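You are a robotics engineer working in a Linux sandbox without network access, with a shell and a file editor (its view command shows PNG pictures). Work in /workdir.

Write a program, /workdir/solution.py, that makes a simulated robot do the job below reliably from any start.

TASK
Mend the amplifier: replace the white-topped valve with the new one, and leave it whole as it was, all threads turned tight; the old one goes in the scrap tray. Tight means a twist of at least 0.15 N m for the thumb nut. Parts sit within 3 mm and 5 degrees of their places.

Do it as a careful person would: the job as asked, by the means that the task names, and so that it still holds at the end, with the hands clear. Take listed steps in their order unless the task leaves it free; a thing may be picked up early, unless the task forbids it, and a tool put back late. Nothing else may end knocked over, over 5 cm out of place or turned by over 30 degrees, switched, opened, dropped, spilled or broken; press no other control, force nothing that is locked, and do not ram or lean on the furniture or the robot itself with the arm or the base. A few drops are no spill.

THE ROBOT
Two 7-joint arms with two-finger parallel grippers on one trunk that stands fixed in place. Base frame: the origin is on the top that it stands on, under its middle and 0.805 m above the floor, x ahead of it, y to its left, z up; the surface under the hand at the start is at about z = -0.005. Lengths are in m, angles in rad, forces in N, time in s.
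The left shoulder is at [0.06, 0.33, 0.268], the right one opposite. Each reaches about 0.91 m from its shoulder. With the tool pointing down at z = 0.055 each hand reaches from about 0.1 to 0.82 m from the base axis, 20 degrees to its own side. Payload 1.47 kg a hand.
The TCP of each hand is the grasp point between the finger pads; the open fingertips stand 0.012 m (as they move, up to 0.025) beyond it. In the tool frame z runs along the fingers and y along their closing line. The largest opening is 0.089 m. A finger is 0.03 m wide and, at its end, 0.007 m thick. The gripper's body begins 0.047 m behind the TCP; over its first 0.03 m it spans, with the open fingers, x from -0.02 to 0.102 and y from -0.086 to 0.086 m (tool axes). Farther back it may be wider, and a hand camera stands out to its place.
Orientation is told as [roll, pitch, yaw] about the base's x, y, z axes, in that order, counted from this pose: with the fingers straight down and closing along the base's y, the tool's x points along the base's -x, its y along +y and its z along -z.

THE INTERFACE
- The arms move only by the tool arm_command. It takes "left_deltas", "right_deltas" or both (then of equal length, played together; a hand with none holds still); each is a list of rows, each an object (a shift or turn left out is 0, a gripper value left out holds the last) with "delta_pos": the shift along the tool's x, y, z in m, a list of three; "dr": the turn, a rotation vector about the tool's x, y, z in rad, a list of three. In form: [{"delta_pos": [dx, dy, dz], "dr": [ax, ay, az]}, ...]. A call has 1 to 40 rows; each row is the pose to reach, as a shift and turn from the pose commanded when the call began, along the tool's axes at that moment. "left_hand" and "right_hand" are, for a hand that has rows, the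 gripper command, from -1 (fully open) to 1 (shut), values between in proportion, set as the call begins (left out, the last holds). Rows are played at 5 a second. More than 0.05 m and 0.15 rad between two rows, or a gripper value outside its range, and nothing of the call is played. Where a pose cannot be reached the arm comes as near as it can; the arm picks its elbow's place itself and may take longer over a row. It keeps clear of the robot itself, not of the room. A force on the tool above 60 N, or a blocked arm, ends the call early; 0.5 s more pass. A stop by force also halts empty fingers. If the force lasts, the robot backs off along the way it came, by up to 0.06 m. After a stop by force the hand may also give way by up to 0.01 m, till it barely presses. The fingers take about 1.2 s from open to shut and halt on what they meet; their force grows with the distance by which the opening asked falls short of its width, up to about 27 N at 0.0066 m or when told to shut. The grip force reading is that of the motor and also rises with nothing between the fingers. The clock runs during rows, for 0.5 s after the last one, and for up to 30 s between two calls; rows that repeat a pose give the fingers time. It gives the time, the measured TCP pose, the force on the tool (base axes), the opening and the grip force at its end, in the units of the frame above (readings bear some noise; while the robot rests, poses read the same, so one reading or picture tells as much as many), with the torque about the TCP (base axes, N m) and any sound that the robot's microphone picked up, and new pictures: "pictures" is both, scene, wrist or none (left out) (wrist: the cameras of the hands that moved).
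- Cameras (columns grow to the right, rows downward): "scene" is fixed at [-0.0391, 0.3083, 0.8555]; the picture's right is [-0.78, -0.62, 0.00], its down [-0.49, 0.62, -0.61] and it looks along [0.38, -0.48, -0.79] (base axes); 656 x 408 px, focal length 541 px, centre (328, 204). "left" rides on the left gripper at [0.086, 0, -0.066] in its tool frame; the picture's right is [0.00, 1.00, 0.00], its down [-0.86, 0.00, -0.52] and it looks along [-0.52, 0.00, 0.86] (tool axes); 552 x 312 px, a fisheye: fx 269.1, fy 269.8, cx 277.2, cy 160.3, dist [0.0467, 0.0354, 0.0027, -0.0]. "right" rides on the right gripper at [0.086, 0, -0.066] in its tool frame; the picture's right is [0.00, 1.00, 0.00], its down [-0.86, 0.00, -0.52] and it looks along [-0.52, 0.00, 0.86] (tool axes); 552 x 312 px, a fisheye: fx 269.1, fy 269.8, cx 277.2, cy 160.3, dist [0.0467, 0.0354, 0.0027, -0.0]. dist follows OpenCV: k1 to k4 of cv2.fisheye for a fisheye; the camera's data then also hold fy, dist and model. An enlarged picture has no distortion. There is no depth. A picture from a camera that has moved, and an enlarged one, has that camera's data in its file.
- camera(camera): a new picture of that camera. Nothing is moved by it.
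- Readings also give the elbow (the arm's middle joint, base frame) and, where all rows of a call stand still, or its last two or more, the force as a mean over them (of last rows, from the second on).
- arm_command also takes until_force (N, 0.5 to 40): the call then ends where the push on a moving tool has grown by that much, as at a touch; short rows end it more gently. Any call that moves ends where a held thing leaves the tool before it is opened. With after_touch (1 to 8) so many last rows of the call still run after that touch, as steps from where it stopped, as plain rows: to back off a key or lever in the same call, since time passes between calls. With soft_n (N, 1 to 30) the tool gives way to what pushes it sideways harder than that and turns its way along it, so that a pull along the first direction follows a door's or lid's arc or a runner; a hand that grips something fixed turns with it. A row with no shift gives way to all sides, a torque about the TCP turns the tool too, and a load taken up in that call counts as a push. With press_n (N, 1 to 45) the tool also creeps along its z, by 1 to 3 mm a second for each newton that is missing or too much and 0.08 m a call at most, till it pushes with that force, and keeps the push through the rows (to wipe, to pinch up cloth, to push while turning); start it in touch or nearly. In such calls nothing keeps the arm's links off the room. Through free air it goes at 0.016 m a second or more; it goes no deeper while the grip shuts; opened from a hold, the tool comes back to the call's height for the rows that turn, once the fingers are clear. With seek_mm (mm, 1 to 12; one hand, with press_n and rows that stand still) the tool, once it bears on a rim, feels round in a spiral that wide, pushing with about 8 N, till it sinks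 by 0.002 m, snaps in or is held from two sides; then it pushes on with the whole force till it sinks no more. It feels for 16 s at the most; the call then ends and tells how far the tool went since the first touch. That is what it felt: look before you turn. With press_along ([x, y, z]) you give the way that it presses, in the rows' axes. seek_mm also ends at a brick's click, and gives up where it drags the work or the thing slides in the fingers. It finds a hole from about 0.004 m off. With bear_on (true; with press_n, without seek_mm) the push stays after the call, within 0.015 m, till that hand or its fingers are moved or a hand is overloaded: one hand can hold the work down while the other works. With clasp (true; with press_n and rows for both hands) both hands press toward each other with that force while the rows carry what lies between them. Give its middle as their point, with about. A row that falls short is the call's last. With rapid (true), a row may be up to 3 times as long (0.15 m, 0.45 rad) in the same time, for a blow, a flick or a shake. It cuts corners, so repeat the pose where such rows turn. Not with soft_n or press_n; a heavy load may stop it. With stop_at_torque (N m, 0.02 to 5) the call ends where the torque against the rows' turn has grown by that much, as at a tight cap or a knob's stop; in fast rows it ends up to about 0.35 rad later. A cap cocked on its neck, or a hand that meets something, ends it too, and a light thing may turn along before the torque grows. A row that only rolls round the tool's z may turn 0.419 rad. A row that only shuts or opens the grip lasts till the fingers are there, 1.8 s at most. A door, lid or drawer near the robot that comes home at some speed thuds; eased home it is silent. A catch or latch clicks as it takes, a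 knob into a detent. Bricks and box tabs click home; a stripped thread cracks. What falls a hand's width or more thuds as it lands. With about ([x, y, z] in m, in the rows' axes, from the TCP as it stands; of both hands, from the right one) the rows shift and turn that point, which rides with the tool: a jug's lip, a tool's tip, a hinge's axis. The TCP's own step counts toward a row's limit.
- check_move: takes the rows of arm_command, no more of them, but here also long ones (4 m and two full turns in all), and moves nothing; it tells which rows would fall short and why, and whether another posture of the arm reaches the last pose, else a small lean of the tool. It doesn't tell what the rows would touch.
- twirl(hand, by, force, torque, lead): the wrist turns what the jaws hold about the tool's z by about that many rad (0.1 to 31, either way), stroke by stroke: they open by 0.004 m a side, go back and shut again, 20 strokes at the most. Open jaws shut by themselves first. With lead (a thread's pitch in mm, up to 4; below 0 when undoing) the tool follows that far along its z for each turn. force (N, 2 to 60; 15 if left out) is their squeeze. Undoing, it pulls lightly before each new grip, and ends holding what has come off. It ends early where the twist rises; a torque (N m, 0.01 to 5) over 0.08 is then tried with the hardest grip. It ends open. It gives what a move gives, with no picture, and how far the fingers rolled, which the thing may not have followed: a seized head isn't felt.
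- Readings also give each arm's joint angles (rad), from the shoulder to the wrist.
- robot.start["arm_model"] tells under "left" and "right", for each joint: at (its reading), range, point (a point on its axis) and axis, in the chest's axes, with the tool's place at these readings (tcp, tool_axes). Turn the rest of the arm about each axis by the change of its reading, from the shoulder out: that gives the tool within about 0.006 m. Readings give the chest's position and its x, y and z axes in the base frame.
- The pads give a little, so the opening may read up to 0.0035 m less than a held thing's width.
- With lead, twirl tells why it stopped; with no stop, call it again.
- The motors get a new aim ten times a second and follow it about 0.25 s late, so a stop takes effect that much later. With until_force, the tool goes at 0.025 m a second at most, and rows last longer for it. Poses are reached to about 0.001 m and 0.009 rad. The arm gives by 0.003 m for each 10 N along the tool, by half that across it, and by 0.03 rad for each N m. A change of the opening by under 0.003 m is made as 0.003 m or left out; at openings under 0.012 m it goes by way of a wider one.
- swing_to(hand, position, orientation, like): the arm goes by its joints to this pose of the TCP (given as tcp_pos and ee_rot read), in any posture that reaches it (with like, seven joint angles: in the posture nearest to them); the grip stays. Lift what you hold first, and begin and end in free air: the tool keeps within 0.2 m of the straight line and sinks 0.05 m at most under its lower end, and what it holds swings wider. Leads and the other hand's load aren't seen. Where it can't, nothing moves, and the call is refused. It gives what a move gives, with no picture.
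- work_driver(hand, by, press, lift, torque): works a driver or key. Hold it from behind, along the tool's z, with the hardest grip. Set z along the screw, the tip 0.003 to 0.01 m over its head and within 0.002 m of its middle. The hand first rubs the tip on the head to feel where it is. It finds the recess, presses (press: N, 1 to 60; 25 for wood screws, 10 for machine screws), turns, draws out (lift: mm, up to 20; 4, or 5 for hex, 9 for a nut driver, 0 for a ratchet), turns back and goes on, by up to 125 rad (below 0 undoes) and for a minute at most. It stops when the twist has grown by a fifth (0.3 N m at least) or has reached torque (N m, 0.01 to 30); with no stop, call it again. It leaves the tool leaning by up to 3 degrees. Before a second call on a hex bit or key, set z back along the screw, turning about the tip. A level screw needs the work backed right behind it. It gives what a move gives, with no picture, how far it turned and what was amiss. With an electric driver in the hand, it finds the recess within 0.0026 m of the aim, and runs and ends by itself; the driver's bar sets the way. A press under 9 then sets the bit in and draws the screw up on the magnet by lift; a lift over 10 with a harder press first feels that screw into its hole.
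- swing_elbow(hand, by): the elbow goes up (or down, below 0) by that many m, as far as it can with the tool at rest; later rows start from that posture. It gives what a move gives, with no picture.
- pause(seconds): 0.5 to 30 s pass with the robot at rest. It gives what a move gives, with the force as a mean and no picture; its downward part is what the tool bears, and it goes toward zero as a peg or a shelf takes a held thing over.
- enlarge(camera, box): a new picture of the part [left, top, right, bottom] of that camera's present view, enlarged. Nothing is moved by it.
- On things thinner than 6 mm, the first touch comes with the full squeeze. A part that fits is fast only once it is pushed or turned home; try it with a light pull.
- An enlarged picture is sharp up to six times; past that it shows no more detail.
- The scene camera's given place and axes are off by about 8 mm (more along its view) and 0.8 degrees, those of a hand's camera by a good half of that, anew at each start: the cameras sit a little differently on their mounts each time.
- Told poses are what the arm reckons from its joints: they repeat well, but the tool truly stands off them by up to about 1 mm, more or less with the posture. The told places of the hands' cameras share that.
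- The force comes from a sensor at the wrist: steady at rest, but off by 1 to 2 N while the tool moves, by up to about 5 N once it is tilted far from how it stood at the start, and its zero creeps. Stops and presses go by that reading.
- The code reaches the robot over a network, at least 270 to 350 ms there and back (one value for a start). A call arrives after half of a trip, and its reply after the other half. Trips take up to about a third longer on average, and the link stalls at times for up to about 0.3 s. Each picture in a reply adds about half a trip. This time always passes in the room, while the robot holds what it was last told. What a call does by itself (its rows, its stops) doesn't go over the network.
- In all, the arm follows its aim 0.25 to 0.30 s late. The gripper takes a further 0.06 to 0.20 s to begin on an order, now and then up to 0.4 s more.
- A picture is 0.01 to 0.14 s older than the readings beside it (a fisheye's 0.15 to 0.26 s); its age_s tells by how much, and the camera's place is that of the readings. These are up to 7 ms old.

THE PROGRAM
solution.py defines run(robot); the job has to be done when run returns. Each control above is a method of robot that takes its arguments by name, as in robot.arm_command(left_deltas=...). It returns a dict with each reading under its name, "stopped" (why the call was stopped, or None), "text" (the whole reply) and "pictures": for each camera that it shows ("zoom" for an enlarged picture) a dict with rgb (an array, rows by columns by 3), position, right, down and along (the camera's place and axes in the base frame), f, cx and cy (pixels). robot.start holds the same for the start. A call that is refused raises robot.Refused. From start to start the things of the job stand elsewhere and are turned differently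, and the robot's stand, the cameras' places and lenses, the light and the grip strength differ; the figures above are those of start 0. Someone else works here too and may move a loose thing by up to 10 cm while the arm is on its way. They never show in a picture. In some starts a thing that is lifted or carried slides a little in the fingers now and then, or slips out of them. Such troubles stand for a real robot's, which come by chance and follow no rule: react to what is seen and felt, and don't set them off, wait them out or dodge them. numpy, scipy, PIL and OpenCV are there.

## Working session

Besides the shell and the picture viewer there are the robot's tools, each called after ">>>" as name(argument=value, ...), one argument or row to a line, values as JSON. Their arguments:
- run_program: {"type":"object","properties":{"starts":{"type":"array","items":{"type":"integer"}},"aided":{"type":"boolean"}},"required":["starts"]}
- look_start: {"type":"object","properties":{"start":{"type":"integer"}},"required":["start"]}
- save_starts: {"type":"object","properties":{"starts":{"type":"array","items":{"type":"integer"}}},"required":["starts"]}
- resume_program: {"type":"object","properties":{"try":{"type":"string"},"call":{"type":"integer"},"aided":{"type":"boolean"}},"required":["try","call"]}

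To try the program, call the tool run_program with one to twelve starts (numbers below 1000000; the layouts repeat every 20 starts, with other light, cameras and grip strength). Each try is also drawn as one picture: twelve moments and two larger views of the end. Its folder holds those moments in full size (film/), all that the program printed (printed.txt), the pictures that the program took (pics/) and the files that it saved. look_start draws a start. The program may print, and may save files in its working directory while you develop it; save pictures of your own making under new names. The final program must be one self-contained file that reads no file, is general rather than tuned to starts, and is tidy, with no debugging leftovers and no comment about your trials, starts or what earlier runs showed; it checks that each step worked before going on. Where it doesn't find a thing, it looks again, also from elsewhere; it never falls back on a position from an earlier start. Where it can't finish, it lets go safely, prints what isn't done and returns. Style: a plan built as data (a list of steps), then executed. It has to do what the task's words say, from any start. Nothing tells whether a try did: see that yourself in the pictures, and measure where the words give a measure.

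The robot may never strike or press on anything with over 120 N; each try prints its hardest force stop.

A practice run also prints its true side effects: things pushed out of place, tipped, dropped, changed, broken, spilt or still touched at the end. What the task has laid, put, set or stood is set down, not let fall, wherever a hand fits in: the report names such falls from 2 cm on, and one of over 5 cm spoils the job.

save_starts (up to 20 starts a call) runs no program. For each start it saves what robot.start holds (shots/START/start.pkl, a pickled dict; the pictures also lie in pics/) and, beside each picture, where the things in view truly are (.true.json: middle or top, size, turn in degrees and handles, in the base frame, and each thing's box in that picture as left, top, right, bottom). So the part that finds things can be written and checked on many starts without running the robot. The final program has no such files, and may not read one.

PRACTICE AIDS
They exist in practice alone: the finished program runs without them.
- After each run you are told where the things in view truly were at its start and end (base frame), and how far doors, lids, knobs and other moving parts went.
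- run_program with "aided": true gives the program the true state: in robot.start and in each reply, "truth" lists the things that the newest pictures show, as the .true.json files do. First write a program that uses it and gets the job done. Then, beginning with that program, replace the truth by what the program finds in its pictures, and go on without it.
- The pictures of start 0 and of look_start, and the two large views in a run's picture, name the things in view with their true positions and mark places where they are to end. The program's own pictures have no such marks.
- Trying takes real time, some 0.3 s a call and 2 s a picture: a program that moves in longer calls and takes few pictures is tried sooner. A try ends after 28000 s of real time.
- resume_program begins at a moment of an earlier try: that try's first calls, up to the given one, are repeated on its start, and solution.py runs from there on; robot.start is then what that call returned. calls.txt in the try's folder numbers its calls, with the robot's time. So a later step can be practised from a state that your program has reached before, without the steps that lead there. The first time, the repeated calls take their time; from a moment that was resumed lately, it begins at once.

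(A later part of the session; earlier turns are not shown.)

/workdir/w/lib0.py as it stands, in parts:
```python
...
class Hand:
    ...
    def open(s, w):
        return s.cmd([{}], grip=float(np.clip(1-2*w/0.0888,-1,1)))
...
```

```bash
cd /workdir && sed -n 1,420p w/p5_job.py
```

```text
# ----------------------------------------------------------------------------------- the job

CLEAR = 0.175                               # over the mat, for all that passes over the amplifier
LOOKOUT = 0.27                              # over the mat, for the TCP while it searches
NEAREST, FARTHEST = 0.265, 0.62             # from the shoulder, for the upright hand at ease
ACROSS = turn(z=QUARTER) @ FLIP             # fingers across a part's length, camera over its hole
PLAY = 0.014                                # how much wider than a part the fingers open
HOVER = 0.0015                              # of the fingers over what a valve lies on
GRIPPED = 0.48                              # the share of an outline that shows between the fingers
STROKE = 2.25                               # the wrist turns a nut between -STROKE and STROKE
LEAD = PITCH * STROKE / np.pi               # how far a nut goes in one stroke
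TIGHT = 0.24                                # N m, with a margin over the 0.15 asked
LEAN = np.radians(62)                       # of the hand that takes a lying valve to plug it in


def valve_grasp(valve, along=0.016, lean=LEAN, side=1):
    """The tool on a valve, leaning to its top; side 1 has the camera towards the pins."""
    rise = FINGERTIP * np.cos(lean) + 0.015 * abs(np.sin(lean)) - VALVE_RADIUS + HOVER
    return valve @ shift(0, along, rise) @ turn(x=-lean) @ turn(z=side * QUARTER) @ FLIP


def top_grasp(part, pose, lean=0.0):
    """The tool on a flat-topped part, leaning about its fingertips."""
    tips = shift(z=part.grip - FINGERTIP + 0.013 * abs(lean))
    return pose @ tips @ turn(x=lean) @ shift(z=FINGERTIP) @ ACROSS


def alike(part, pose):
    """The poses in which a flat-topped part looks the same."""
    count = 20 if part.shape is NUT else 2
    return [pose @ turn(z=2 * np.pi * number / count) for number in range(count)]


def spiral(step, rounds):
    """Sideways shifts to try one after another, from the middle outwards."""
    return [shift(), shift()] + [
        shift(ring * step * np.sin(angle), ring * step * np.cos(angle))
        for ring in range(1, rounds + 1) for angle in np.arange(4 * ring) * QUARTER / ring]


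def apart(one, other):
    return norm(origin(one)[:2] - origin(other)[:2])


class Job:
    """What is known of the work, and the steps that it takes."""

    def __init__(self, robot):
        self.arm, self.helper = Arm(robot, 'left'), Arm(robot, 'right')
        self.eye = Eye(robot, self.arm)
        self.parts = list_parts()
        self.amp = shift(z=MAT_Z)
        self.socket_y = None
        self.load = None                    # the part that the left hand carries
        self.held = None                    # its pose in the tool's frame
        self.foiled = []                    # tool poses at which the hand has met something

    # ---- getting about

    def hanging(self):
        """How far the fingers or their load reach under the TCP."""
        return {VALVE: 0.055, CAGE: CAGE_TOP - CHASSIS_TOP}.get(self.load and self.load.shape, FINGERTIP)

    def travel(self, pose, width=None):
        """Goes to a pose, high enough for the fingers and their load to clear the amplifier."""
        near = apart(pose, self.arm.aim) < 0.01 and pose[2, 3] > self.amp[2, 3] + CLEAR
        self.arm.travel(pose, self.amp[2, 3] + (0 if near else CLEAR + self.hanging()), width)

    def park_helper(self):
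        self.helper.back_off(0.03)
        self.helper.travel(shift(0.25, -0.56, 0.4) @ turn(z=-1.2) @ FLIP, 0.3)

    def withdraw(self):
        """Takes the left hand clear; a load that has found no place is set down where it is."""
        if self.load:
            self.arm.lower(LOOKOUT, 3, step=0.005)
            self.arm.grip(self.load.width + PLAY)
            self.load = None
        self.travel(shift(0.3, 0.25, 0.36) @ ACROSS, WIDEST)

    def places(self, parts):
        """Those parts whose place is known, each with its pose."""
        return [(part, self.amp @ part.seat if part.lying is None else part.lying)
                for part in parts if part.lying is not None or part.seat is not None]

    def obstacles(self, but):
        """All that stands on the mat but one part, as (frame, block) pairs."""
        others = self.places(part for part in self.parts.values() if part is not but)
        return ([(self.amp, block) for block in FIXTURES]
                + [(pose, block) for part, pose in others for block in part.blocks])

    def choose(self, options):
        """The best of (merit, tool pose, details) options that the arm can come down to."""
        def drawback(option):
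            merit, tool = option[:2]
            unlike = [apart(tool, miss) + 0.02 * abs(tool[:3, 0] @ miss[:3, 1]) for miss in self.foiled]
            return 0.02 * np.exp(-np.array(unlike) / 0.01).sum() - merit

        options = sorted((each for each in options if abs(self.arm.polar(each[1])[3]) < 2.4), key=drawback)
        for merit, tool, *details in options[:20] + options[20::len(options) // 60 + 1]:
            if self.arm.can_reach(shift(z=0.2) @ tool, tool):
                note('chose', merit, self.arm.polar(tool))  #D
                return (tool, *details)
        raise Setback('the place is out of reach')

    # ---- the amplifier

    def find_amplifier(self):
        for x, y, yaw in ((0.3, 0.08, 0), (0.26, -0.05, 0), (0.36, 0.2, 0.5), (0.3, 0.15, QUARTER)):
            self.travel(shift(x, y, 0.38) @ turn(z=yaw) @ FLIP, WIDEST)
            under = shift(x, y, self.amp[2, 3] + CAGE_TOP)
            score, top = self.eye.look(under, 0.12, 0.2).match(CLOSED_TOP, under, 0.15, np.pi)
            note('amplifier', score, origin(top), heading(top))  #D
            if score > CLOSED_TOP.hint:
                self.amp = top @ shift(z=-CAGE_TOP)
                return
        raise Setback('the amplifier is not to be seen')

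    def sight_nut(self, guess, reach, depth):
        pose = self.eye.see(NUT, guess, reach, depth=depth)
        require(pose is not None, 'a nut is not on its stud')
        return pose

    def feel_height(self, pose, doubt):
        """Touches a level surface with shut fingers and gives its height."""
        above = pose @ shift(z=FINGERTIP + doubt) @ ACROSS
        self.arm.travel(above, above[2, 3] + 0.02, width=0)
        require(self.arm.lower(2 * doubt, 3), 'nothing was felt where the amplifier was seen')
        self.arm.lift(0.002)
        require(self.arm.lower(0.005, 2, step=0.0005), 'a touch could not be repeated')
        height = self.arm.tool[2, 3] - FINGERTIP
        self.arm.lift(0.04)
        return height

    def calibrate(self):
        """Finds the amplifier, looks at its nuts from all sides and touches it."""
        self.find_amplifier()
        tops = [self.amp @ shift(0, y, NUT_TOP) for y in (STUD_Y, -STUD_Y)]
        sightings = []

        def sight(*nuts):
            for nut in nuts:
                pose, view = self.sight_nut(tops[nut], 0.025, 0.025), self.eye.view
                sightings.append((nut, view, view.trace(NUT.edges, pose, 3)))
                tops[nut] = tops[nut] @ shift(*view.onto(tops[nut], origin(pose)) / 2)

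        self.travel(self.amp @ shift(z=LOOKOUT) @ ACROSS, WIDEST)
        sight(0, 1)
        for wrist in np.linspace(-STROKE, STROKE, 4):
            self.arm.move(self.arm.with_wrist(shift(z=0.05) @ tops[0] @ FLIP, wrist))
            sight(0)
        self.arm.move(self.amp @ shift(z=NUT_TOP + 0.05) @ ACROSS)
        sight(0, 1)
        self.place_amplifier(*self.eye.calibrate(sightings, tops, tops[0][2, 3]), self.amp[2, 3])
        cage_z = self.feel_height(self.amp @ shift(z=CAGE_TOP), 0.02)
        nut_z = self.feel_height(level(self.amp @ shift(y=STUD_Y), cage_z + 0.016), 0.008)
        self.place_amplifier(*self.eye.calibrate(sightings, tops, nut_z), cage_z - CAGE_TOP)

    def place_amplifier(self, left, right, mat_z):
        span = (left - right)[:2]
        note('amp', (left + right) / 2, np.arctan2(-span[0], span[1]), mat_z, 'span', norm(span))  #D
        require(abs(norm(span) - 2 * STUD_Y) < 0.003, 'the studs are seen at the wrong distance')
        self.amp = shift(*right[:2], mat_z) @ turn(z=np.arctan2(-span[0], span[1])) @ shift(y=STUD_Y)

    def survey(self):
        """Measures the amplifier's place anew from its studs, or from the nuts on them."""
        for height, reach in ((0.055, 0.008), (0.07, 0.03), (0.125, 0.08)):
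            self.travel(self.amp @ shift(z=STUD_TOP + height) @ ACROSS, WIDEST)
            tops = [self.sight_stud(self.parts[name], reach) for name in ('left nut', 'right nut')]
            if all(top is not None for top in tops):
                return self.place_amplifier(*map(origin, tops), self.amp[2, 3])
        raise Setback('the studs are not to be seen')

    def sight_stud(self, nut, reach):
        """The top of a nut's stud, or of the nut if that is on it."""
        if nut.lying is None:
            return self.eye.see(NUT, self.amp @ nut.seat, reach, depth=0.006)
        return self.eye.see(STUD, self.amp @ level(nut.seat, STUD_TOP), reach)

    # ---- loose things

    def looks_like(self, part, pose):
        """Whether what has been seen with a part's outline has its colours, too."""
        view = self.eye.view
        if part.shape is VALVE:
            band = view.colour(pose @ shift(0, np.mean(BAND), VALVE_RADIUS), 0.003)
            dome = view.colour(pose @ shift(0, DOME + 0.007, 0.008), 0.006)
            note('colours', band, dome)  #D
            return is_red(band, 0.65) and (dome.mean() > 0.7 * band[0]) == (part.name == 'old valve')
        return part.shape is not TRAY or is_red(view.colour(pose, 0.04), 0.6)

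    def spot_in(self, view, part, spot):
        """The pose of a loose thing that a wide view shows round a spot, or None."""
        shape = part.shape
        others = [other for other in self.parts.values()
                  if other is not part and other.shape is shape and not other.lost]
        for floor in LEVELS:
            taken = [self.amp @ shift(*STAND)] + [pose for _, pose in self.places(others)]
            for _ in range(2):
                score, guess = view.match(shape, level(spot, self.amp[2, 3] + floor + part.height),
                                          0.15, np.pi, taken=taken)
                note('search', part.name, floor, score, origin(guess))  #D
                if score < shape.hint:
                    break
                closer = self.eye.look(guess, *[max(shape.half) + 0.02] * 2)
                pose = self.eye.see(shape, closer.match(shape, guess, 0.035, np.pi, taken=taken)[1],
                                    0.008, 0.06, 0.02)
                if pose is not None and self.looks_like(part, pose):
                    return pose
                taken.append(guess)
        return None

    def search(self, part):
        """Looks for a loose thing from above: round where it last was, then all over the mat."""
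        spots = [self.amp @ shift(x, y) for x, y in (
            (-0.04, -0.2), (-0.1, -0.04), (-0.02, -0.34), (0.08, -0.12), (0.02, 0.22), (0.04, 0.38))]
        if part.lying is not None:
            spots = [offset @ part.lying for offset in spiral(0.08, 1)[1:]] + spots
        for spot in spots:
            reach, bearing = self.arm.polar(spot @ FLIP)[:2]
            over = self.arm.from_polar(np.clip(reach - 0.03, NEAREST, FARTHEST),
                                       bearing + 0.04 / reach, self.amp[2, 3] + LOOKOUT, -0.9)
            self.travel(over, None if self.load else WIDEST)
            view = self.eye.look(level(spot, self.amp[2, 3] + part.height), 0.15, 0.15)
            pose = self.spot_in(view, part, spot)
            part.lost = pose is None
            if not part.lost:
                part.lying = pose
                return

    def find(self, part):
        self.search(part)
        require(not part.lost, f'the {part.name} is not to be seen')

    def take_stock(self):
        """Looks where the parts that have been taken off lie by now."""
        for part in self.parts.values():
            if part.seat is not None and part.lying is not None:
                self.search(part)

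    def confirm(self, part):
        """A close look at whether a thing still lies where it was."""
        pose = self.eye.see(part.shape, part.lying, 0.012, 0.15, 0.003)
        part.lost = pose is None
        if not part.lost:
            part.lying = pose
        return not part.lost

    def seize(self, part, pose, grasp, opening=None, sink=0.0):
        """Comes down on a part and shuts the fingers. With sink, they feel for what it lies on."""
        self.arm.grip(opening or part.width + PLAY)
        part.lost = True
        require(not self.arm.feel(shift(z=0.004) @ grasp, 5, 0.004), 'the fingers met something')
        if self.arm.feel(shift(z=-sink) @ grasp, 3, 0.001):
            self.arm.lift(HOVER)
        else:
            self.arm.settle(grasp)
        self.arm.grip(0)
        require(self.arm.holds(part.width), f'the fingers did not get hold of the {part.name}')
        self.held = inv(grasp) @ pose

    def carry(self, part):
        """Notes that a part has come free and is in the hand."""
        require(self.arm.holds(part.width), f'the fingers slipped off the {part.name}')
        self.load, part.lying, part.lost = part, self.arm.tool @ self.held, False

    def take(self, part, grasp, opening):
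        """Picks a thing up from where it lies, after a last look from close by."""
        hold = inv(part.lying) @ grasp
        self.travel(shift(z=0.045) @ grasp, opening + 0.02)
        require(self.confirm(part), f'the {part.name} is not where it was')
        grasp = part.lying @ hold
        self.arm.move(shift(z=0.035) @ grasp)
        self.seize(part, part.lying, grasp, opening, 0.008 if part.shape is VALVE else 0)
        self.carry(part)
        self.arm.lift(0.025, step=0.005)

    def pick_up(self, part):
        """Picks a thing up the way that leaves the hand most room."""
        if part.lost or part.lying is None:
            self.find(part)
        if part.shape is VALVE:
            ways = [(0.05 * abs(along) + 0.004 * abs(lean), part.lying,
                     valve_grasp(part.lying, along, lean, side))
                    for along in spread(0.03, 0.005) for side in (-1, 1) for lean in spread(0.5, 0.25)]
        else:
            ways = [(0.03 * abs(lean), pose, top_grasp(part, pose, lean))
                    for pose in alike(part, part.lying) for lean in spread(0.4, 0.2)]
        blocks = self.obstacles(part)
        grasp, part.lying, opening = self.choose(
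            (min(clearance(grasp, hand_balls(opening), blocks), 0.005) + 0.2 * opening - cost
             - 0.0002 * abs(self.arm.polar(grasp)[3]), grasp, pose, opening)
            for cost, pose, grasp in ways for opening in (part.width + PLAY, part.width + PLAY / 2))
        self.take(part, grasp, opening)

    def pick_up_straight(self, part):
        """Picks a thing up with the hand upright, by way of its waiting place if need be."""
        self.pick_up(part)
        if self.held[2, 2] > -0.99:
            self.park()
            self.pick_up(part)

    def set_down(self, pose, doubt=0.008):
        """Lowers the load from just over a pose until it bears, and lets go."""
        part, arm = self.load, self.arm
        goal_z = (pose @ inv(self.held))[2, 3]
        require(arm.lower(arm.aim[2, 3] - goal_z + 0.015, 3), f'the {part.name} met nothing to lie on')
        require(arm.holds(part.width), f'the {part.name} slipped out')
        require(arm.tool[2, 3] < goal_z + doubt, f'something is in the way of the {part.name}')
        arm.grip(part.width + PLAY)
        self.load, part.lying = None, pose
        arm.lift(0.04)

    def free_places(self, part):
        """Where the load could wait, each place with its merit."""
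        blocks, hand = self.obstacles(part), hand_balls(part.width + PLAY)
        for x, y in product(spread(0.1, 0.01), spread(0.06, 0.015)):
            spot = shift(x, y) @ part.parking
            pose = self.amp @ spot
            if (spot[0, 3] + part.shape.half[1] / 2 < MAT_CORNER[0] and spot[1, 3] < MAT_CORNER[1]
                    and self.arm.polar(pose @ FLIP)[0] > NEAREST):
                bodies = [(pose, part.footprint), (pose @ inv(self.held), hand)]
                if part.shape is VALVE:
                    bodies.append((valve_grasp(pose), hand))
                yield min(0.008, *(clearance(*body, blocks) for body in bodies)) - 0.05 * np.hypot(x, y), pose

    def park(self):
        """Lays the load down to wait: the bar on the cage, all else on the mat."""
        part, cage = self.load, self.parts['cage']
        if part.shape is BAR and cage.lost:
            self.find(cage)
        places = self.free_places(part) if part.shape is not BAR else [
            (-abs(self.arm.polar(pose @ ACROSS)[3]), pose @ shift(z=part.height))
            for pose in alike(cage, cage.lying)]
        tool, pose = self.choose((merit, pose @ inv(self.held), pose) for merit, pose in places)
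        self.travel(shift(z=0.03) @ tool)
        require(part.shape is not BAR or self.confirm(cage), 'the cage is not where it was')
        doubt = 0.008 if self.see_held() else 0.03
        self.arm.move(shift(z=0.02) @ pose @ inv(self.held), step=0.005)
        self.set_down(pose, doubt)

    def see_held(self):
        """Measures how the load sits in the fingers; tells whether it could be made out."""
        part = self.load
        pose = self.eye.see(part.shape, self.arm.tool @ self.held, 0.012, 0.005, 0.008, 0.15, GRIPPED)
        if pose is None:
            return False
        if part.shape in (CAGE, BAR):
            views = [self.eye.view] + [self.eye.look(pose @ shift(y=y), 0.012, 0.012)
                                       for y in (-STUD_Y, STUD_Y)]
            pose = fit([(view, part.shape.edges) for view in views], pose,
                       [0.005, 0.005, 0.003, 0.05, 0.005, 0.02])
        note('held', part.name, (origin(inv(self.eye.view.tool @ self.held) @ pose) * 1000).round(2), (rotvec(inv(self.eye.view.tool @ self.held) @ pose) * 1000).round())  #D
        self.held = inv(self.eye.view.tool) @ pose
        return True

    def check_hold(self):
        require(self.see_held(), f'the {self.load.name} has moved in the fingers')

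    def offer(self, entry, holes, depth):
        """Lowers the load's holes onto their studs from its entry pose, feeling round if it catches."""
        for number, offset in enumerate(spiral(0.001, 2)):
            if number % 5 == 1:
                self.check_hold()
            goal = offset @ entry @ inv(self.held)
            self.arm.settle(shift(z=0.003) @ goal, apply(self.held, holes))
            self.arm.lower(0.004 + depth, 3, step=0.001)
            note('offer', origin(offset) * 1000, 'sunk', (goal[2, 3] - self.arm.tool[2, 3]) * 1000)  #D
            if goal[2, 3] - self.arm.tool[2, 3] > 0.6 * depth:
                return
            self.arm.move(shift(z=0.003) @ goal)
        raise Setback(f'the {self.load.name} does not go on')

    def recover(self):
        """Frees the hands after a setback: a load is put down, or noted as lost."""
        arm = self.arm
        if arm.stopped:
            self.foiled.append(arm.tool)
        arm.rest()
        free_z = self.amp[2, 3] + CLEAR + self.hanging()
        if not (self.load and arm.holds(self.load.width) and arm.back_off(free_z - arm.tool[2, 3])):
            if self.load:
                self.load.lying, self.load.lost, self.load = arm.tool @ self.held, True, None
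            arm.grip(min(arm.width + 0.01, WIDEST))
            require(arm.back_off(free_z - arm.tool[2, 3]), 'the hand is caught')
        if self.helper.tool[2, 3] < 0.35:
            self.park_helper()
        if self.load:
            self.park()

    # ---- cage and bar

    def take_off(self, name):
        part = self.parts[name]
        if part.lying is None:
            self.take_stock()
            self.survey()
            pose = self.eye.see(part.shape, self.amp @ part.seat, 0.006, 0.03, 0.002)
            require(pose is not None, f'the {name} is not on its studs')
            self.seize(part, pose, top_grasp(part, pose))
            rise = STUD_TOP - part.seat[2, 3] + part.height + 0.01
            require(not self.arm.lower(-rise, 12, step=0.005), f'the {name} is stuck')
            self.carry(part)
        elif part.lost:
            self.pick_up(part)
        if self.load:
            self.park()

    def put_on(self, name):
        part, arm = self.parts[name], self.arm
        self.survey()
        seat = self.amp @ part.seat
        if part.lost and self.is_home(part):
            return
        self.pick_up_straight(part)
        clear = self.amp @ shift(z=CLEAR + part.height)
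        self.travel(clear @ inv(self.held))
        self.check_hold()
        arm.move(clear @ inv(self.held))
        entry = self.amp @ shift(z=STUD_TOP + (part.height if part.shape is BAR else 0.002))
```

```bash
cd /workdir && sed -n 420,800p w/p5_job.py; cat w/dev.py; cat w/build.py; cat w/ed.py; cat w/off.py
```

```text
        entry = self.amp @ shift(z=STUD_TOP + (part.height if part.shape is BAR else 0.002))
        require(not arm.feel(shift(z=0.004) @ entry @ inv(self.held), 4, 0.005), f'the {name} caught')
        self.offer(entry, [(0, y, 0) for y in (-STUD_Y, STUD_Y)], 0.006)
        self.set_down(seat)
        self.survey()
        require(self.is_home(part), f'the {name} is not home')

    def is_home(self, part):
        seat = self.amp @ part.seat
        pose = self.eye.see(part.shape, seat, 0.006, 0.03, 0.003)
        part.lost = pose is None or norm(origin(pose) - origin(seat)) > 0.002
        if not part.lost:
            part.lying = None
        return not part.lost

    # ---- thumb nuts

    def sight_nut_on_stud(self, nut, wrist):
        seat = self.amp @ nut.seat
        self.travel(self.arm.with_wrist(shift(z=0.053) @ seat @ FLIP, wrist), 0.05)
        return self.sight_nut(shift(z=0.004) @ seat, 0.006, 0.006)

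    def grip_nut(self, nut, wrist):
        """Takes hold of a nut that is on its stud; tells how high it stands over its seat."""
        self.survey()
        top = self.sight_nut_on_stud(nut, wrist)
        top = self.arm.with_wrist(top @ FLIP, wrist) @ inv(ACROSS)
        self.seize(nut, top, top_grasp(nut, top))
        nut.lost = False
        return top[2, 3] - self.amp[2, 3] - NUT_TOP

    def nut_is_free(self):
        """Pulls lightly at the nut in the fingers."""
        arm, home = self.arm, self.arm.aim
        height = arm.tool[2, 3]
        arm.play([shift(z=0.0025) @ home] * 2)
        note('pull', (arm.tool[2, 3] - height) * 1000, arm.force)  #D
        if arm.tool[2, 3] - height > 0.0015 and not arm.lower(-0.018, 5, step=0.003):
            return True
        arm.move(home)
        return False

    def undo_nut(self, name):
        nut, arm = self.parts[name], self.arm
        if nut.lying is None:
            self.grip_nut(nut, -STROKE)
            for _ in range(12):
                arm.roll(2 * STROKE, LEAD, 0)
                if self.nut_is_free():
                    self.carry(nut)
                    break
                arm.roll(-2 * STROKE, 0, nut.width + 0.01)
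            require(self.load, f'the {name} does not come off')
        elif nut.lost:
            self.pick_up(nut)
        if self.load:
            self.park()

    def start_nut(self, name):
        """Sets a nut on the tip of its stud."""
        nut, arm = self.parts[name], self.arm
        self.survey()
        self.pick_up_straight(nut)
        entry = self.amp @ level(nut.seat, STUD_TOP + nut.height)
        self.travel(shift(z=0.03) @ entry @ inv(self.held))
        stud = self.sight_stud(nut, 0.008)
        require(stud is not None, 'a stud is not to be seen')
        self.check_hold()
        self.offer(stud @ shift(z=nut.height), [(0, 0, -nut.height)], 0.005)
        self.set_down(shift(z=-0.005) @ entry)
        nut.lost = self.eye.see(NUT, nut.lying, 0.004, depth=0.003) is None
        require(not nut.lost, f'the {name} did not stay on its stud')
        nut.lying = None

    def tighten_nut(self, name):
        nut, arm = self.parts[name], self.arm
        left = self.grip_nut(nut, STROKE)
        while True:
            arm.play([arm.aim] * 4 + [shift(z=-0.001) @ arm.aim], 0)
            if arm.roll(-2 * STROKE, -LEAD, step=0.41 if left > 0.002 else 0.15, stop_at_torque=0.1):
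                break
            left -= LEAD
            require(left > -0.002, f'the {name} does not take the thread')
            arm.roll(2 * STROKE, 0.001, nut.width + 0.01)
        if arm.polar(arm.aim)[3] < -0.9:
            arm.roll(np.pi, 0, nut.width + 0.01)
            arm.grip(0)
        twists = [0, 0]
        while min(twists[-2:]) < TIGHT and len(twists) < 28:
            arm.roll(-0.06, 0)
            twists.append(arm.torque[2])
        note('twists', np.array(twists))  #D
        require(sorted(twists)[-2] >= 0.8 * TIGHT, f'the {name} does not come tight')
        arm.grip(nut.width + PLAY)
        top = self.sight_nut_on_stud(nut, arm.polar(arm.aim)[3])
        require(top[2, 3] - self.amp[2, 3] < NUT_TOP + 0.002, f'the {name} is tight short of its seat')

    # ---- valves

    def socket(self):
        """The frame of a valve that is home in the socket, its z towards the front."""
        place = self.amp @ shift(0, self.socket_y, SOCKET_TOP - FOOT)
        return place @ turn(z=0.25 - QUARTER) @ turn(x=QUARTER)

    def find_old_valve(self):
        self.survey()
        view = self.eye.look(self.amp @ shift(z=0.1), 0.02, 0.06)
        whiteness = [view.colour(self.amp @ shift(0, y, 0.1), 0.006).min() for y in SOCKETS_Y]
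        note('white', np.array(whiteness))  #D
        require(max(whiteness) > 1.5 * np.median(whiteness), 'no valve has a white top')
        self.socket_y = SOCKETS_Y[int(np.argmax(whiteness))]

    def hold_amplifier(self):
        """Presses on the chassis in front of the right stud, the right hand leaning out of the way."""
        tip = self.amp @ shift(-0.026, -0.108, CHASSIS_TOP)
        touch = tip @ turn(x=0.35) @ turn(z=QUARTER) @ FLIP @ shift(-0.013, 0, -FINGERTIP)
        self.helper.travel(touch @ shift(z=-0.12), self.amp[2, 3] + LOOKOUT, width=0)
        self.helper.aim = self.helper.tool
        require(not self.helper.feel(shift(z=0.006) @ touch, 6, 0.005), 'the right hand met something')
        require(self.helper.lower(0.012, 3, step=0.0005), 'the chassis was not felt')
        require(not all(self.helper.press(force, bear_on=True) for force in (18, 14, 10)),
                'the right hand does not bear on the chassis')

    def pull(self, valve):
        self.survey()
        grasp = valve_grasp(self.socket())
        self.travel(shift(z=0.055) @ grasp, valve.width + 0.01)
        self.hold_amplifier()
        self.seize(valve, self.socket(), grasp, valve.width + 0.01)
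        require(not self.arm.lower(-0.025, 40, step=0.0015), 'the old valve is stuck')
        self.carry(valve)
        self.arm.lift(0.11)
        self.park_helper()

    def lay_in_tray(self, tray):
        """Lays the valve that is held in the tray, pins first, with the hand towards the robot."""
        posts = [(shift(), (-0.03, 0, 0, 0, 1, 0.07)),
                 (shift(*self.helper.shoulder[:2]), (0, 0, 0, 0, 1, 0.11))]
        hand = hand_balls(self.load.width + PLAY)
        for _ in range(3):
            if tray.lost:
                self.find(tray)
            options, blocks = [], self.obstacles(self.load) + posts
            for droop in np.radians([2, 12, 22, 32, 42]):
                for bearing in np.radians(np.arange(120, 281, 10)):
                    rise = TRAY_FLOOR - TRAY_RIM + VALVE_RADIUS + 0.036 * np.sin(droop)
                    valve = (shift(*origin(tray.lying)) @ turn(z=bearing - QUARTER) @ shift(z=rise)
                             @ turn(x=droop))
                    tool = valve @ inv(self.held)
                    strain = max(0, np.arccos(-tool[2, 2]) - 0.9)
                    if clearance(tool, hand, blocks) > 0.002:
                        options.append((-droop - 2 * strain - 0.1 * abs(bearing - 3.4), tool, valve))
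            tool, valve = self.choose(options)
            self.travel(shift(z=0.06) @ tool)
            if self.confirm(tray):
                return self.set_down(valve, 0.025)
        raise Setback('the scrap tray does not stay where it is seen')

    def is_scrapped(self, valve, tray):
        self.find(valve)
        return apart(valve.lying, tray.lying) < 0.045

    def scrap_old_valve(self):
        valve, tray = self.parts['old valve'], self.parts['scrap tray']
        self.find(tray)
        if valve.lying is None:
            self.pull(valve)
        elif self.is_scrapped(valve, tray):
            return
        else:
            self.pick_up(valve)
        self.lay_in_tray(tray)
        require(self.is_scrapped(valve, tray), 'the old valve is not in the tray')

    def lay_new_valve_ready(self):
        """Moves the new valve to the free end of the mat, where the hand has room to lean."""
        self.take_stock()
        self.pick_up(self.parts['new valve'])
        self.park()

    def plug_new_valve(self):
        valve, arm = self.parts['new valve'], self.arm
        if valve.lost:
            self.lay_new_valve_ready()
        self.survey()
        socket = self.socket()
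        over = shift(z=PIN_LENGTH + 0.004) @ socket
        self.take(valve, valve_grasp(valve.lying), valve.width + PLAY)
        self.travel(shift(z=0.012) @ over @ inv(self.held))
        self.check_hold()
        arm.settle(over @ inv(self.held), apply(self.held, [(0, FOOT - PIN_LENGTH, 0)]))
        require(arm.lower(0.008, 3, step=0.0005), 'the socket was not felt')
        touch_z = arm.tool[2, 3]
        arm.press(12, seek_mm=4)
        note('seek', (touch_z - arm.tool[2, 3]) * 1000)  #D
        require(touch_z - arm.tool[2, 3] > 0.001, 'the pins do not find the socket')
        for force in (22, 32, 44):
            arm.press(force)
            pose = self.eye.see(VALVE, socket, 0.009, 0.03, proof=GRIPPED)
            if pose is not None and pose[2, 3] < socket[2, 3] + 0.0015:
                arm.lift(force * GIVE)
                arm.grip(valve.width + 0.01)
                self.load = valve.lying = None
                return arm.back_off(0.06)
        raise Setback('the new valve does not go home')


PLAN = [
    ('move the right hand aside', Job.park_helper),
    ('find the amplifier and calibrate the camera', Job.calibrate),
    ('undo the left nut', Job.undo_nut, 'left nut'),
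    ('undo the right nut', Job.undo_nut, 'right nut'),
    ('take the cage off', Job.take_off, 'cage'),
    ('take the bar off', Job.take_off, 'bar'),
    ('find the white-topped valve', Job.find_old_valve),
    ('put the old valve in the scrap tray', Job.scrap_old_valve),
    ('lay the new valve ready', Job.lay_new_valve_ready),
    ('plug the new valve in', Job.plug_new_valve),
    ('put the bar on', Job.put_on, 'bar'),
    ('put the cage on', Job.put_on, 'cage'),
    ('set the right nut on', Job.start_nut, 'right nut'),
    ('tighten the right nut', Job.tighten_nut, 'right nut'),
    ('set the left nut on', Job.start_nut, 'left nut'),
    ('tighten the left nut', Job.tighten_nut, 'left nut'),
    ('see that the old valve is still in the tray', Job.scrap_old_valve),
    ('take the hands clear', Job.withdraw),
]
ATTEMPTS = 5


def attempt(robot, aim, *actions):
    """Runs actions in turn; tells whether all of them went as meant."""
    try:
        for action in actions:
            action()
    except (Setback, robot.Refused) as trouble:
        print(f'Setback while trying to {aim}: {trouble}')
        note('SETBACK', aim, trouble)  #D
        return False
    return True


def run(robot):
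    job = Job(robot)
    for number, (aim, step, *things) in enumerate(PLAN):
        if not checkpoint(job, number, aim): continue  #D
        action = partial(step, job, *things)
        tries = [[action]] + [[job.recover, action]] * (ATTEMPTS - 1)
        if not any(attempt(robot, aim, *actions) for actions in tries):
            attempt(robot, 'free the hands', job.recover)
            attempt(robot, 'take the hands clear', job.withdraw)
            print('Not done:', '; '.join(entry[0] for entry in PLAN[number:]))
            return
    print('The amplifier is mended and the old valve is in the scrap tray.')

# ======== development harness
import pickle, time, traceback, base64
np.set_printoptions(precision=4, suppress=True, linewidth=200)
_N = [0]; _LOG = []; _OUT = open(OUTDIR + 'notes.txt', 'w'); _CLOCK = [0]
def note(*a):
    print(f'[{_N[0]} {_CLOCK[0]}]', *[round(float(x), 4) if isinstance(x, (float, np.floating)) else x for x in a], file=_OUT, flush=True)
def track(arm, goal, manner):
    known = ('clock', 'left_', 'right_', 'chest', 'left joints allow', 'right joints allow', 'stops so far')
    extra = [l[:230] for l in arm.text.split('\n') if not l.startswith(known)]
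    note('   .', arm.side[0], origin(arm.tool), 'e', ((origin(arm.tool) - origin(goal)) * 1000).round(1), (rotvec(arm.tool @ inv(goal)) * 1000).round(), 'w', arm.width, 'F', arm.force, 'T', arm.torque,
         'q', np.round(_LOG[-1][2].get(arm.side + '_joint angles'), 1), {k: v for k, v in manner.items() if 'hand' not in k} or '', extra or '')
_OV = [0]
def overlay(sights, pose):
    for view, outline in sights:
        im = np.clip(255 * (view.rgb / 255) ** 0.7, 0, 255).astype(np.uint8)[..., ::-1].copy()
        for u in view.project(apply(pose, outline[:, :3])):
            if np.abs(u).max() < 2000: cv2.circle(im, tuple(np.round(u).astype(int).tolist()), 1, (0, 255, 0), -1)
        _OV[0] += 1
        cv2.putText(im, f'{_N[0]}', (5, 25), 0, 0.8, (0, 255, 255), 2)
        cv2.imwrite(OUTDIR + f'ov_{_N[0]:04d}_{_OV[0]:03d}.jpg', im)
def _state(job):
    d = {k: v for k, v in vars(job).items() if k not in ('robot', 'arm', 'helper', 'eye', 'parts', 'load')}
    return dict(job=d, parts={n: p.lying for n, p in job.parts.items()}, eye=(job.eye.error, job.eye.sag), aims=(job.arm.aim, job.helper.aim), call=_N[0], start=_START[0])
_STATES = {}; _START = [None]; _GO = [RESUME is None]
def checkpoint(job, number, aim):
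    if not _GO[0]:
        if aim != RESUME[0]: return False
        _GO[0] = True; s = pickle.loads(base64.b64decode(RESUME[1]))
        vars(job).update(s['job']); job.eye.error, job.eye.sag = s['eye']; job.arm.aim, job.helper.aim = s['aims']
        for n, p in s['parts'].items(): job.parts[n].lying = p
    _STATES[aim] = pickle.loads(pickle.dumps(_state(job))); pickle.dump(_STATES, open(OUTDIR + 'states.pkl', 'wb'))
    note('=====', aim)
    if aim == STOP: raise SystemExit
    return True
class _Rec:
    def __init__(s, robot):
        s._r = robot; s._t = time.time() + BUDGET; s.start = dict(robot.start); s.Refused = robot.Refused
        if RESUME:
            old = pickle.loads(base64.b64decode(RESUME[1])); _N[0] = old['call']; _START[0] = old['start']
            s.start['arm_model'] = old['start']['arm_model']; s.start.setdefault('chest position', old['start']['chest position'])
            s.start['pictures'] = {'left': dict(old['start']['lens'], rgb=np.zeros((312, 552, 3)))}
            if 'left_tcp_pos' not in s.start: s.start.update({k: v for k, v in s.pause(seconds=0.5).items() if k != 'pictures'})
        else:
            _START[0] = {'arm_model': s.start['arm_model'], 'chest position': s.start['chest position'], 'lens': {k: v for k, v in s.start['pictures']['left'].items() if k != 'rgb'}}
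        _LOG.append(('start', {}, s._slim(s.start)))
    def _slim(s, r):
        r = dict(r); r['pictures'] = {c: {k: v for k, v in p.items() if k != 'rgb'} for c, p in (r.get('pictures') or {}).items()}; r['n'] = _N[0]; return r
    def __getattr__(s, name):
        def call(**kw):
            if _N[0] > 2500 or time.time() > s._t: raise SystemError('budget')
            r = getattr(s._r, name)(**kw); _N[0] += 1; _CLOCK[0] = r.get('clock', _CLOCK[0])
            _LOG.append((name, {k: v for k, v in kw.items() if 'deltas' not in k}, s._slim(r)))
            return r
        return call
_run = run
def run(robot):
    t = time.time()
    try: _run(_Rec(robot))
    except SystemExit: pass
    except Exception: print(traceback.format_exc()[-900:]); note(traceback.format_exc())
    pickle.dump(_LOG, open(OUTDIR + 'log.pkl', 'wb')); print('calls', _N[0], 'clock', _CLOCK[0], 'wall', round(time.time() - t), 'cpu', round(time.process_time()))
import sys,glob,pickle,base64,re,os
os.chdir('/workdir/w')
def source(): return ''.join(open(f).read() for f in sorted(glob.glob('p[0-9]_*.py')))
def dev(resume=None,stop=None,outdir='',budget=3600):
    return source()+f'\nRESUME = {resume!r}\nSTOP = {stop!r}\nOUTDIR = {outdir!r}\nBUDGET = {budget}\n'+open('dev.py').read()
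def state(run,at,to=None):
    s=pickle.load(open(f'../runs/{run}/states.pkl','rb'))[at]; print('resume',run,'call',s['call'])
    return (to or at,base64.b64encode(pickle.dumps(s)).decode())
if __name__=='__main__':
    a=dict(x.split('=',1) for x in sys.argv[1:])
    if 'final' in a: src=''.join(l for l in source().splitlines(True) if not l.rstrip().endswith('#D'))
    else: src=dev(state(a['run'],a['at'],a.get('to')) if 'run' in a else None,a.get('stop'))
    if 'final' in a: src=re.sub(r'\n{3,}(?=    )','\n\n',src); src=re.sub(r'\n{4,}','\n\n\n',src)
    compile(src,'solution.py','exec'); open('../solution.py','w').write(src); print(len(src.splitlines()),'lines')
def sub(f,a,b):
    s=open(f).read(); assert s.count(a)==1,(f,a,s.count(a)); open(f,'w').write(s.replace(a,b))
def between(f,a,b,new):
    s=open(f).read(); i=s.index(a); j=s.index(b,i); open(f,'w').write(s[:i]+new+s[j:])
P1,P2,P3,P4,P5=['/workdir/w/'+x for x in ('p1_base.py','p2_parts.py','p3_vision.py','p4_arm.py','p5_job.py')]
"""offline access to a run: M = module, views by call number"""
import sys,os,pickle,types,numpy as np,cv2
sys.path.insert(0,'/workdir/w')
from data import sheet
import build
from PIL import Image
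os.makedirs('/tmp/o',exist_ok=True); os.system('rm -f /tmp/o/*')
M=types.ModuleType('M'); sys.modules['M']=M; exec(compile(build.dev(outdir='/tmp/o/'),'dev','exec'),M.__dict__)
globals().update({k:v for k,v in vars(M).items() if not k.startswith('__')})
class Run:
    def __init__(s,name):
        s.name=name; s.dir=f'/workdir/runs/{name}/'; s.log=pickle.load(open(s.dir+'log.pkl','rb')); s.states=pickle.load(open(s.dir+'states.pkl','rb'))
        s.by={r['n']:(n,k,r) for n,k,r in s.log}; s.n0=s.log[0][2]['n']
        last=list(s.states.values())[-1]; s.eye=Eye.__new__(Eye); s.eye.error,s.eye.sag=last['eye']; s.amp=last['job']['amp']
        s.zooms=[r['n'] for n,k,r in s.log if n=='enlarge']
        s.files=dict(zip(s.zooms,sorted([f for f in os.listdir(s.dir+'pics') if f.endswith('zoom.png')],key=lambda f:int(f.split('_')[0]))[-len(s.zooms):]))
    def view(s,n):
        M._N[0]=n
        return View(s.eye,dict(s.by[n][2]['pictures']['zoom'],rgb=np.array(Image.open(s.dir+'pics/'+s.files[n]).convert('RGB'))))
    def step(s,aim):
        ks=list(s.states); a=s.states[aim]['call']; i=ks.index(aim); b=s.states[ks[i+1]]['call'] if i+1<len(ks) else 1e9
        return [n for n in s.zooms if a<n<=b]
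    def truth(s,n,name): return [t for t in s.by[n][2].get('truth') or [] if name in t['name']]
def bright(im): return np.clip(255*(np.asarray(im,float)/255)**0.65,0,255).astype(np.uint8)
def grid(view,plane,half,cell,every):
    im,cov=view.flatten(plane,(np.array(half)/cell).astype(int),cell); im=bright(im*cov[...,None]); h,w=im.shape[:2]; k=every/cell; o=im.copy()
    for i in range(-int(w/2/k),int(w/2/k)+1): cv2.line(o,(int(w//2+i*k),0),(int(w//2+i*k),h),(0,255,0) if i%5 else (255,255,0),1)
    for i in range(-int(h/2/k),int(h/2/k)+1): cv2.line(o,(0,int(h//2+i*k)),(w,int(h//2+i*k)),(0,255,0) if i%5 else (255,255,0),1)
    return (0.75*im+0.25*o).astype(np.uint8)
def ovs(d='/tmp/o/',sel=None):
    return [cv2.imread(d+f)[...,::-1] for f in sorted(os.listdir(d)) if f.startswith('ov_') and (sel is None or sel(int(f[3:7])))]
```

```bash
cd /workdir && ls; ls runs* | head -100; nproc; free -g
```

```text
pics
runs
shots
solution.py
start0
w
002_start1
003_start1
004_start0
005_start0
006_start0
007_start0
008_start0
009_start0
010_start0
011_start0
012_start0
013_start21
013_start22
013_start24
013_start25
013_start27
013_start29
013_start33
013_start35
013_start37
013_start40
014_start100
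014_start108
014_start115
014_start119
015_start120
015_start123
015_start127
016_start121
016_start123
016_start126
016_start127
017_start120
017_start121
017_start126
017_start127
017_start132
017_start134
018_start120
018_start121
018_start134
018_start142
018_start145
018_start148
018_start149
018_start150
018_start151
018_start155
019_start120
019_start121
019_start142
019_start145
019_start148
019_start149
019_start150
019_start155
2
               total        used        free      shared  buff/cache   available
Mem:               3           0           3           0           0           3
Swap:              0           0           0
```

View /workdir/start0/pics/000_scene.png

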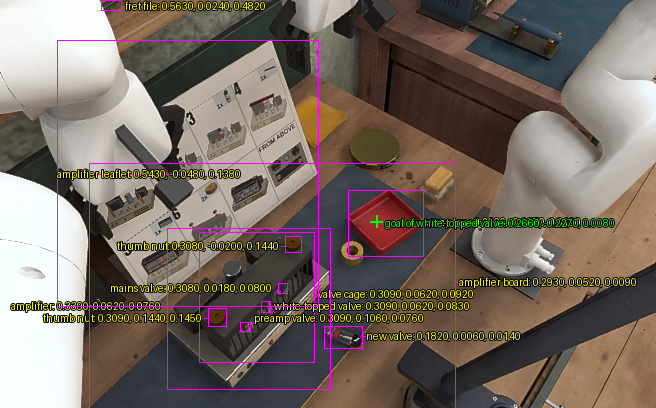

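```bash
cd /workdir && ls runs/019_start145 | grep -v ov_ ; ls runs/019_start145/film; cat runs/019_start145/printed.txt; cat runs/019_start148/printed.txt; grep -n "leant\|blocked\|SETBACK" runs/019_start145/notes.txt runs/019_start148/notes.txt | cut -c1-330 | head -30; grep -h "] amp " runs/019_start14[58]/notes.txt | head -3
```

```text
calls.txt
film
film.png
log.pkl
notes.txt
pics
printed.txt
solution.py
states.pkl
00_0s.png
01_32s.png
02_58s.png
03_97s.png
04_125s.png
05_159s.png
06_209s.png
07_265s.png
08_328s.png
09_463s.png
10_571s.png
11_676s.png
Setback while trying to undo the left nut: what was held slipped out
Setback while trying to put the old valve in the scrap tray: the arm was stopped: stopped in row 14 (right hand): the force on the tool passed its limit at 79 N (the readings are from after the stop); the commanded pose is now the measured one
Setback while trying to put the old valve in the scrap tray: the arm was stopped: stopped in row 5 (right hand): the force on the tool passed its limit at 96 N (the readings are from after the stop); the commanded pose is now the measured one
Setback while trying to put the old valve in the scrap tray: the arm was stopped: stopped in row 14 (right hand): the force on the tool passed its limit at 126 N (the readings are from after the stop); the commanded pose is now the measured one
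Setback while trying to put the old valve in the scrap tray: the arm was stopped: stopped in row 6 (right hand): the force on the tool passed its limit at 79 N (the readings are from after the stop); the commanded pose is now the measured one
Setback while trying to put the old valve in the scrap tray: the arm was stopped: stopped in row 14 (right hand): the force on the tool passed its limit at 84 N (the readings are from after the stop); the commanded pose is now the measured one
Not done: put the old valve in the scrap tray; lay the new valve ready; plug the new valve in; put the bar on; put the cage on; set the right nut on; tighten the right nut; set the left nut on; tighten the left nut; see that the old valve is still in the tray; take the hands clear
calls 307 clock 675.8 wall 763 cpu 32
Setback while trying to lay the new valve ready: the arm was stopped: stopped in row 11 (left hand): the arm was blocked; the commanded pose is now the measured one
Setback while trying to lay the new valve ready: the arm was stopped: stopped in row 4 (left hand): the arm was blocked (hand on something outside); the commanded pose is now the measured one
The amplifier is mended and the old valve is in the scrap tray.
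calls 582 clock 1275.1 wall 1585 cpu 66
runs/019_start145/notes.txt:98:[80 194.0] SETBACK undo the left nut what was held slipped out
runs/019_start145/notes.txt:274:[244 535.2] SETBACK put the old valve in the scrap tray the arm was stopped: stopped in row 14 (right hand): the force on the tool passed its limit at 79 N (the readings are from after the stop); the commanded pose is now the measured one
runs/019_start145/notes.txt:286:[257 562.2] SETBACK put the old valve in the scrap tray the arm was stopped: stopped in row 5 (right hand): the force on the tool passed its limit at 96 N (the readings are from after the stop); the commanded pose is now the measured one
runs/019_start145/notes.txt:300:[273 599.0] SETBACK put the old valve in the scrap tray the arm was stopped: stopped in row 14 (right hand): the force on the tool passed its limit at 126 N (the readings are from after the stop); the commanded pose is now the measured one
runs/019_start145/notes.txt:312:[286 626.6] SETBACK put the old valve in the scrap tray the arm was stopped: stopped in row 6 (right hand): the force on the tool passed its limit at 79 N (the readings are from after the stop); the commanded pose is now the measured one
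runs/019_start145/notes.txt:326:[302 663.5] SETBACK put the old valve in the scrap tray the arm was stopped: stopped in row 14 (right hand): the force on the tool passed its limit at 84 N (the readings are from after the stop); the commanded pose is now the measured one
runs/019_start148/notes.txt:278:[251 563.6]    . l [0.4758 0.1053 0.2705] e [ 140.9 -320.3   -1. ] [  -8.   -1. -827.] w 0.0888 F [ 0.3  0.3 -0.5] T [-0.05  0.05  0.  ] q [-0.3 -0.   0.8  1.9  0.   1.2 -0.9]  ['the left wrist leant on something, up to 21 N', 'stopped in row 11 (left hand): the arm was blocked; the commanded pose
runs/019_start148/notes.txt:279:[251 563.6] SETBACK lay the new valve ready the arm was stopped: stopped in row 11 (left hand): the arm was blocked; the commanded pose is now the measured one
runs/019_start148/notes.txt:281:[255 569.8]    . l [0.4617 0.1318 0.2713] e [ 126.8 -293.8   -0.2] [   2.   -3. -774.] w 0.0888 F [ 0.2  0.6 -0.3] T [-0.09  0.03  0.  ] q [-0.3 -0.1  0.7  2.   0.1  1.2 -1. ]  ['the left wrist leant on something, up to 37 N', 'hardest press of base, trunk or arm so far: 31 N', 'stopped in row 4 (
runs/019_start148/notes.txt:282:[255 569.8] SETBACK lay the new valve ready the arm was stopped: stopped in row 4 (left hand): the arm was blocked (hand on something outside); the commanded pose is now the measured one
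[19 39.6] amp [0.3069 0.1364 0.1513] -0.1055 0.004 span 0.164
[29 62.2] amp [0.3069 0.1364 0.1466] -0.1054 -0.001 span 0.164
[32 65.6] amp [0.3071 0.1363 0.1462] -0.1049 -0.001 span 0.1638
```

View /workdir/runs/019_start145/film.png

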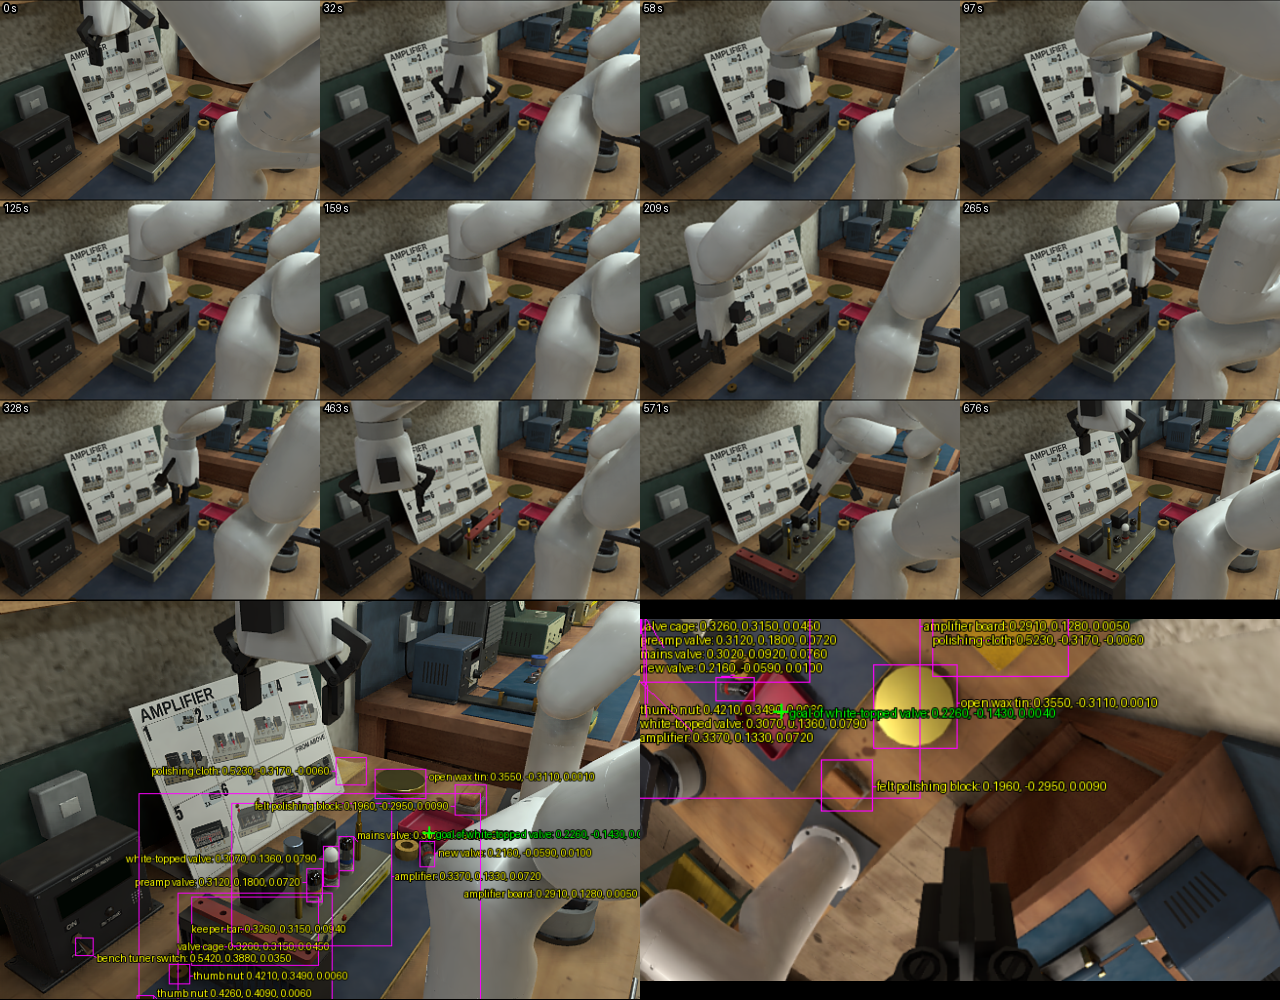

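```bash
cd /workdir && cat > /tmp/a.py <<'E'
import json,glob,numpy as np,pickle
np.set_printoptions(precision=3,suppress=True,linewidth=200)
for s in range(20):
    T={}
    for f in glob.glob(f'shots/{s}/pics/*.true.json'):
        d=json.load(open(f))
        d=d if isinstance(d,list) else d.get('things',d)
        for t in d: T.setdefault(t['name'],t)
    if s==0: print(T['valve cage'])
    c=T['valve cage']; 
    key='centre' if 'centre' in c else 'middle'
    o=np.array(c[key]); yaw=np.radians(c.get('yaw',0))
    out=[]
    for n,t in T.items():
        p=np.array(t.get(key) or t.get('top'))
        if p[2]>0.3: out.append((n,p.round(3).tolist()))
    print(s,o,c.get('yaw'),out)
E
python3 /tmp/a.py | cut -c1-330
```

```text
{'name': 'valve cage', 'centre': [0.309, 0.062, 0.092], 'size': [0.194, 0.054, 0.091], 'yaw': -90.0, 'tilt': 0, 'foot_top_z': [0.047, 0.138], 'box': [199, 232, 314, 362]}
0 [0.309 0.062 0.092] -90.0 [('fret file', [0.563, 0.024, 0.482]), ('guitar slide', [0.575, 0.181, 0.505])]
1 [0.335 0.024 0.093] -96.0 [('fret rubber', [0.541, -0.271, 0.488])]
2 [0.299 0.122 0.092] -92.0 []
3 [0.357 0.126 0.09 ] -93.0 [('fret rubber', [0.591, -0.223, 0.485]), ('punch stand', [0.67, -0.231, 0.499])]
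4 [0.329 0.146 0.091] -96.0 [('guitar slide', [0.606, 0.237, 0.503]), ('fret file', [0.567, 0.052, 0.481]), ('fret rubber', [0.534, -0.209, 0.486]), ('punch stand', [0.61, -0.195, 0.499])]Traceback (most recent call last):
  File "/tmp/a.py", line 10, in <module>
    c=T['valve cage'];
      ~^^^^^^^^^^^^^^
KeyError: 'valve cage'
```

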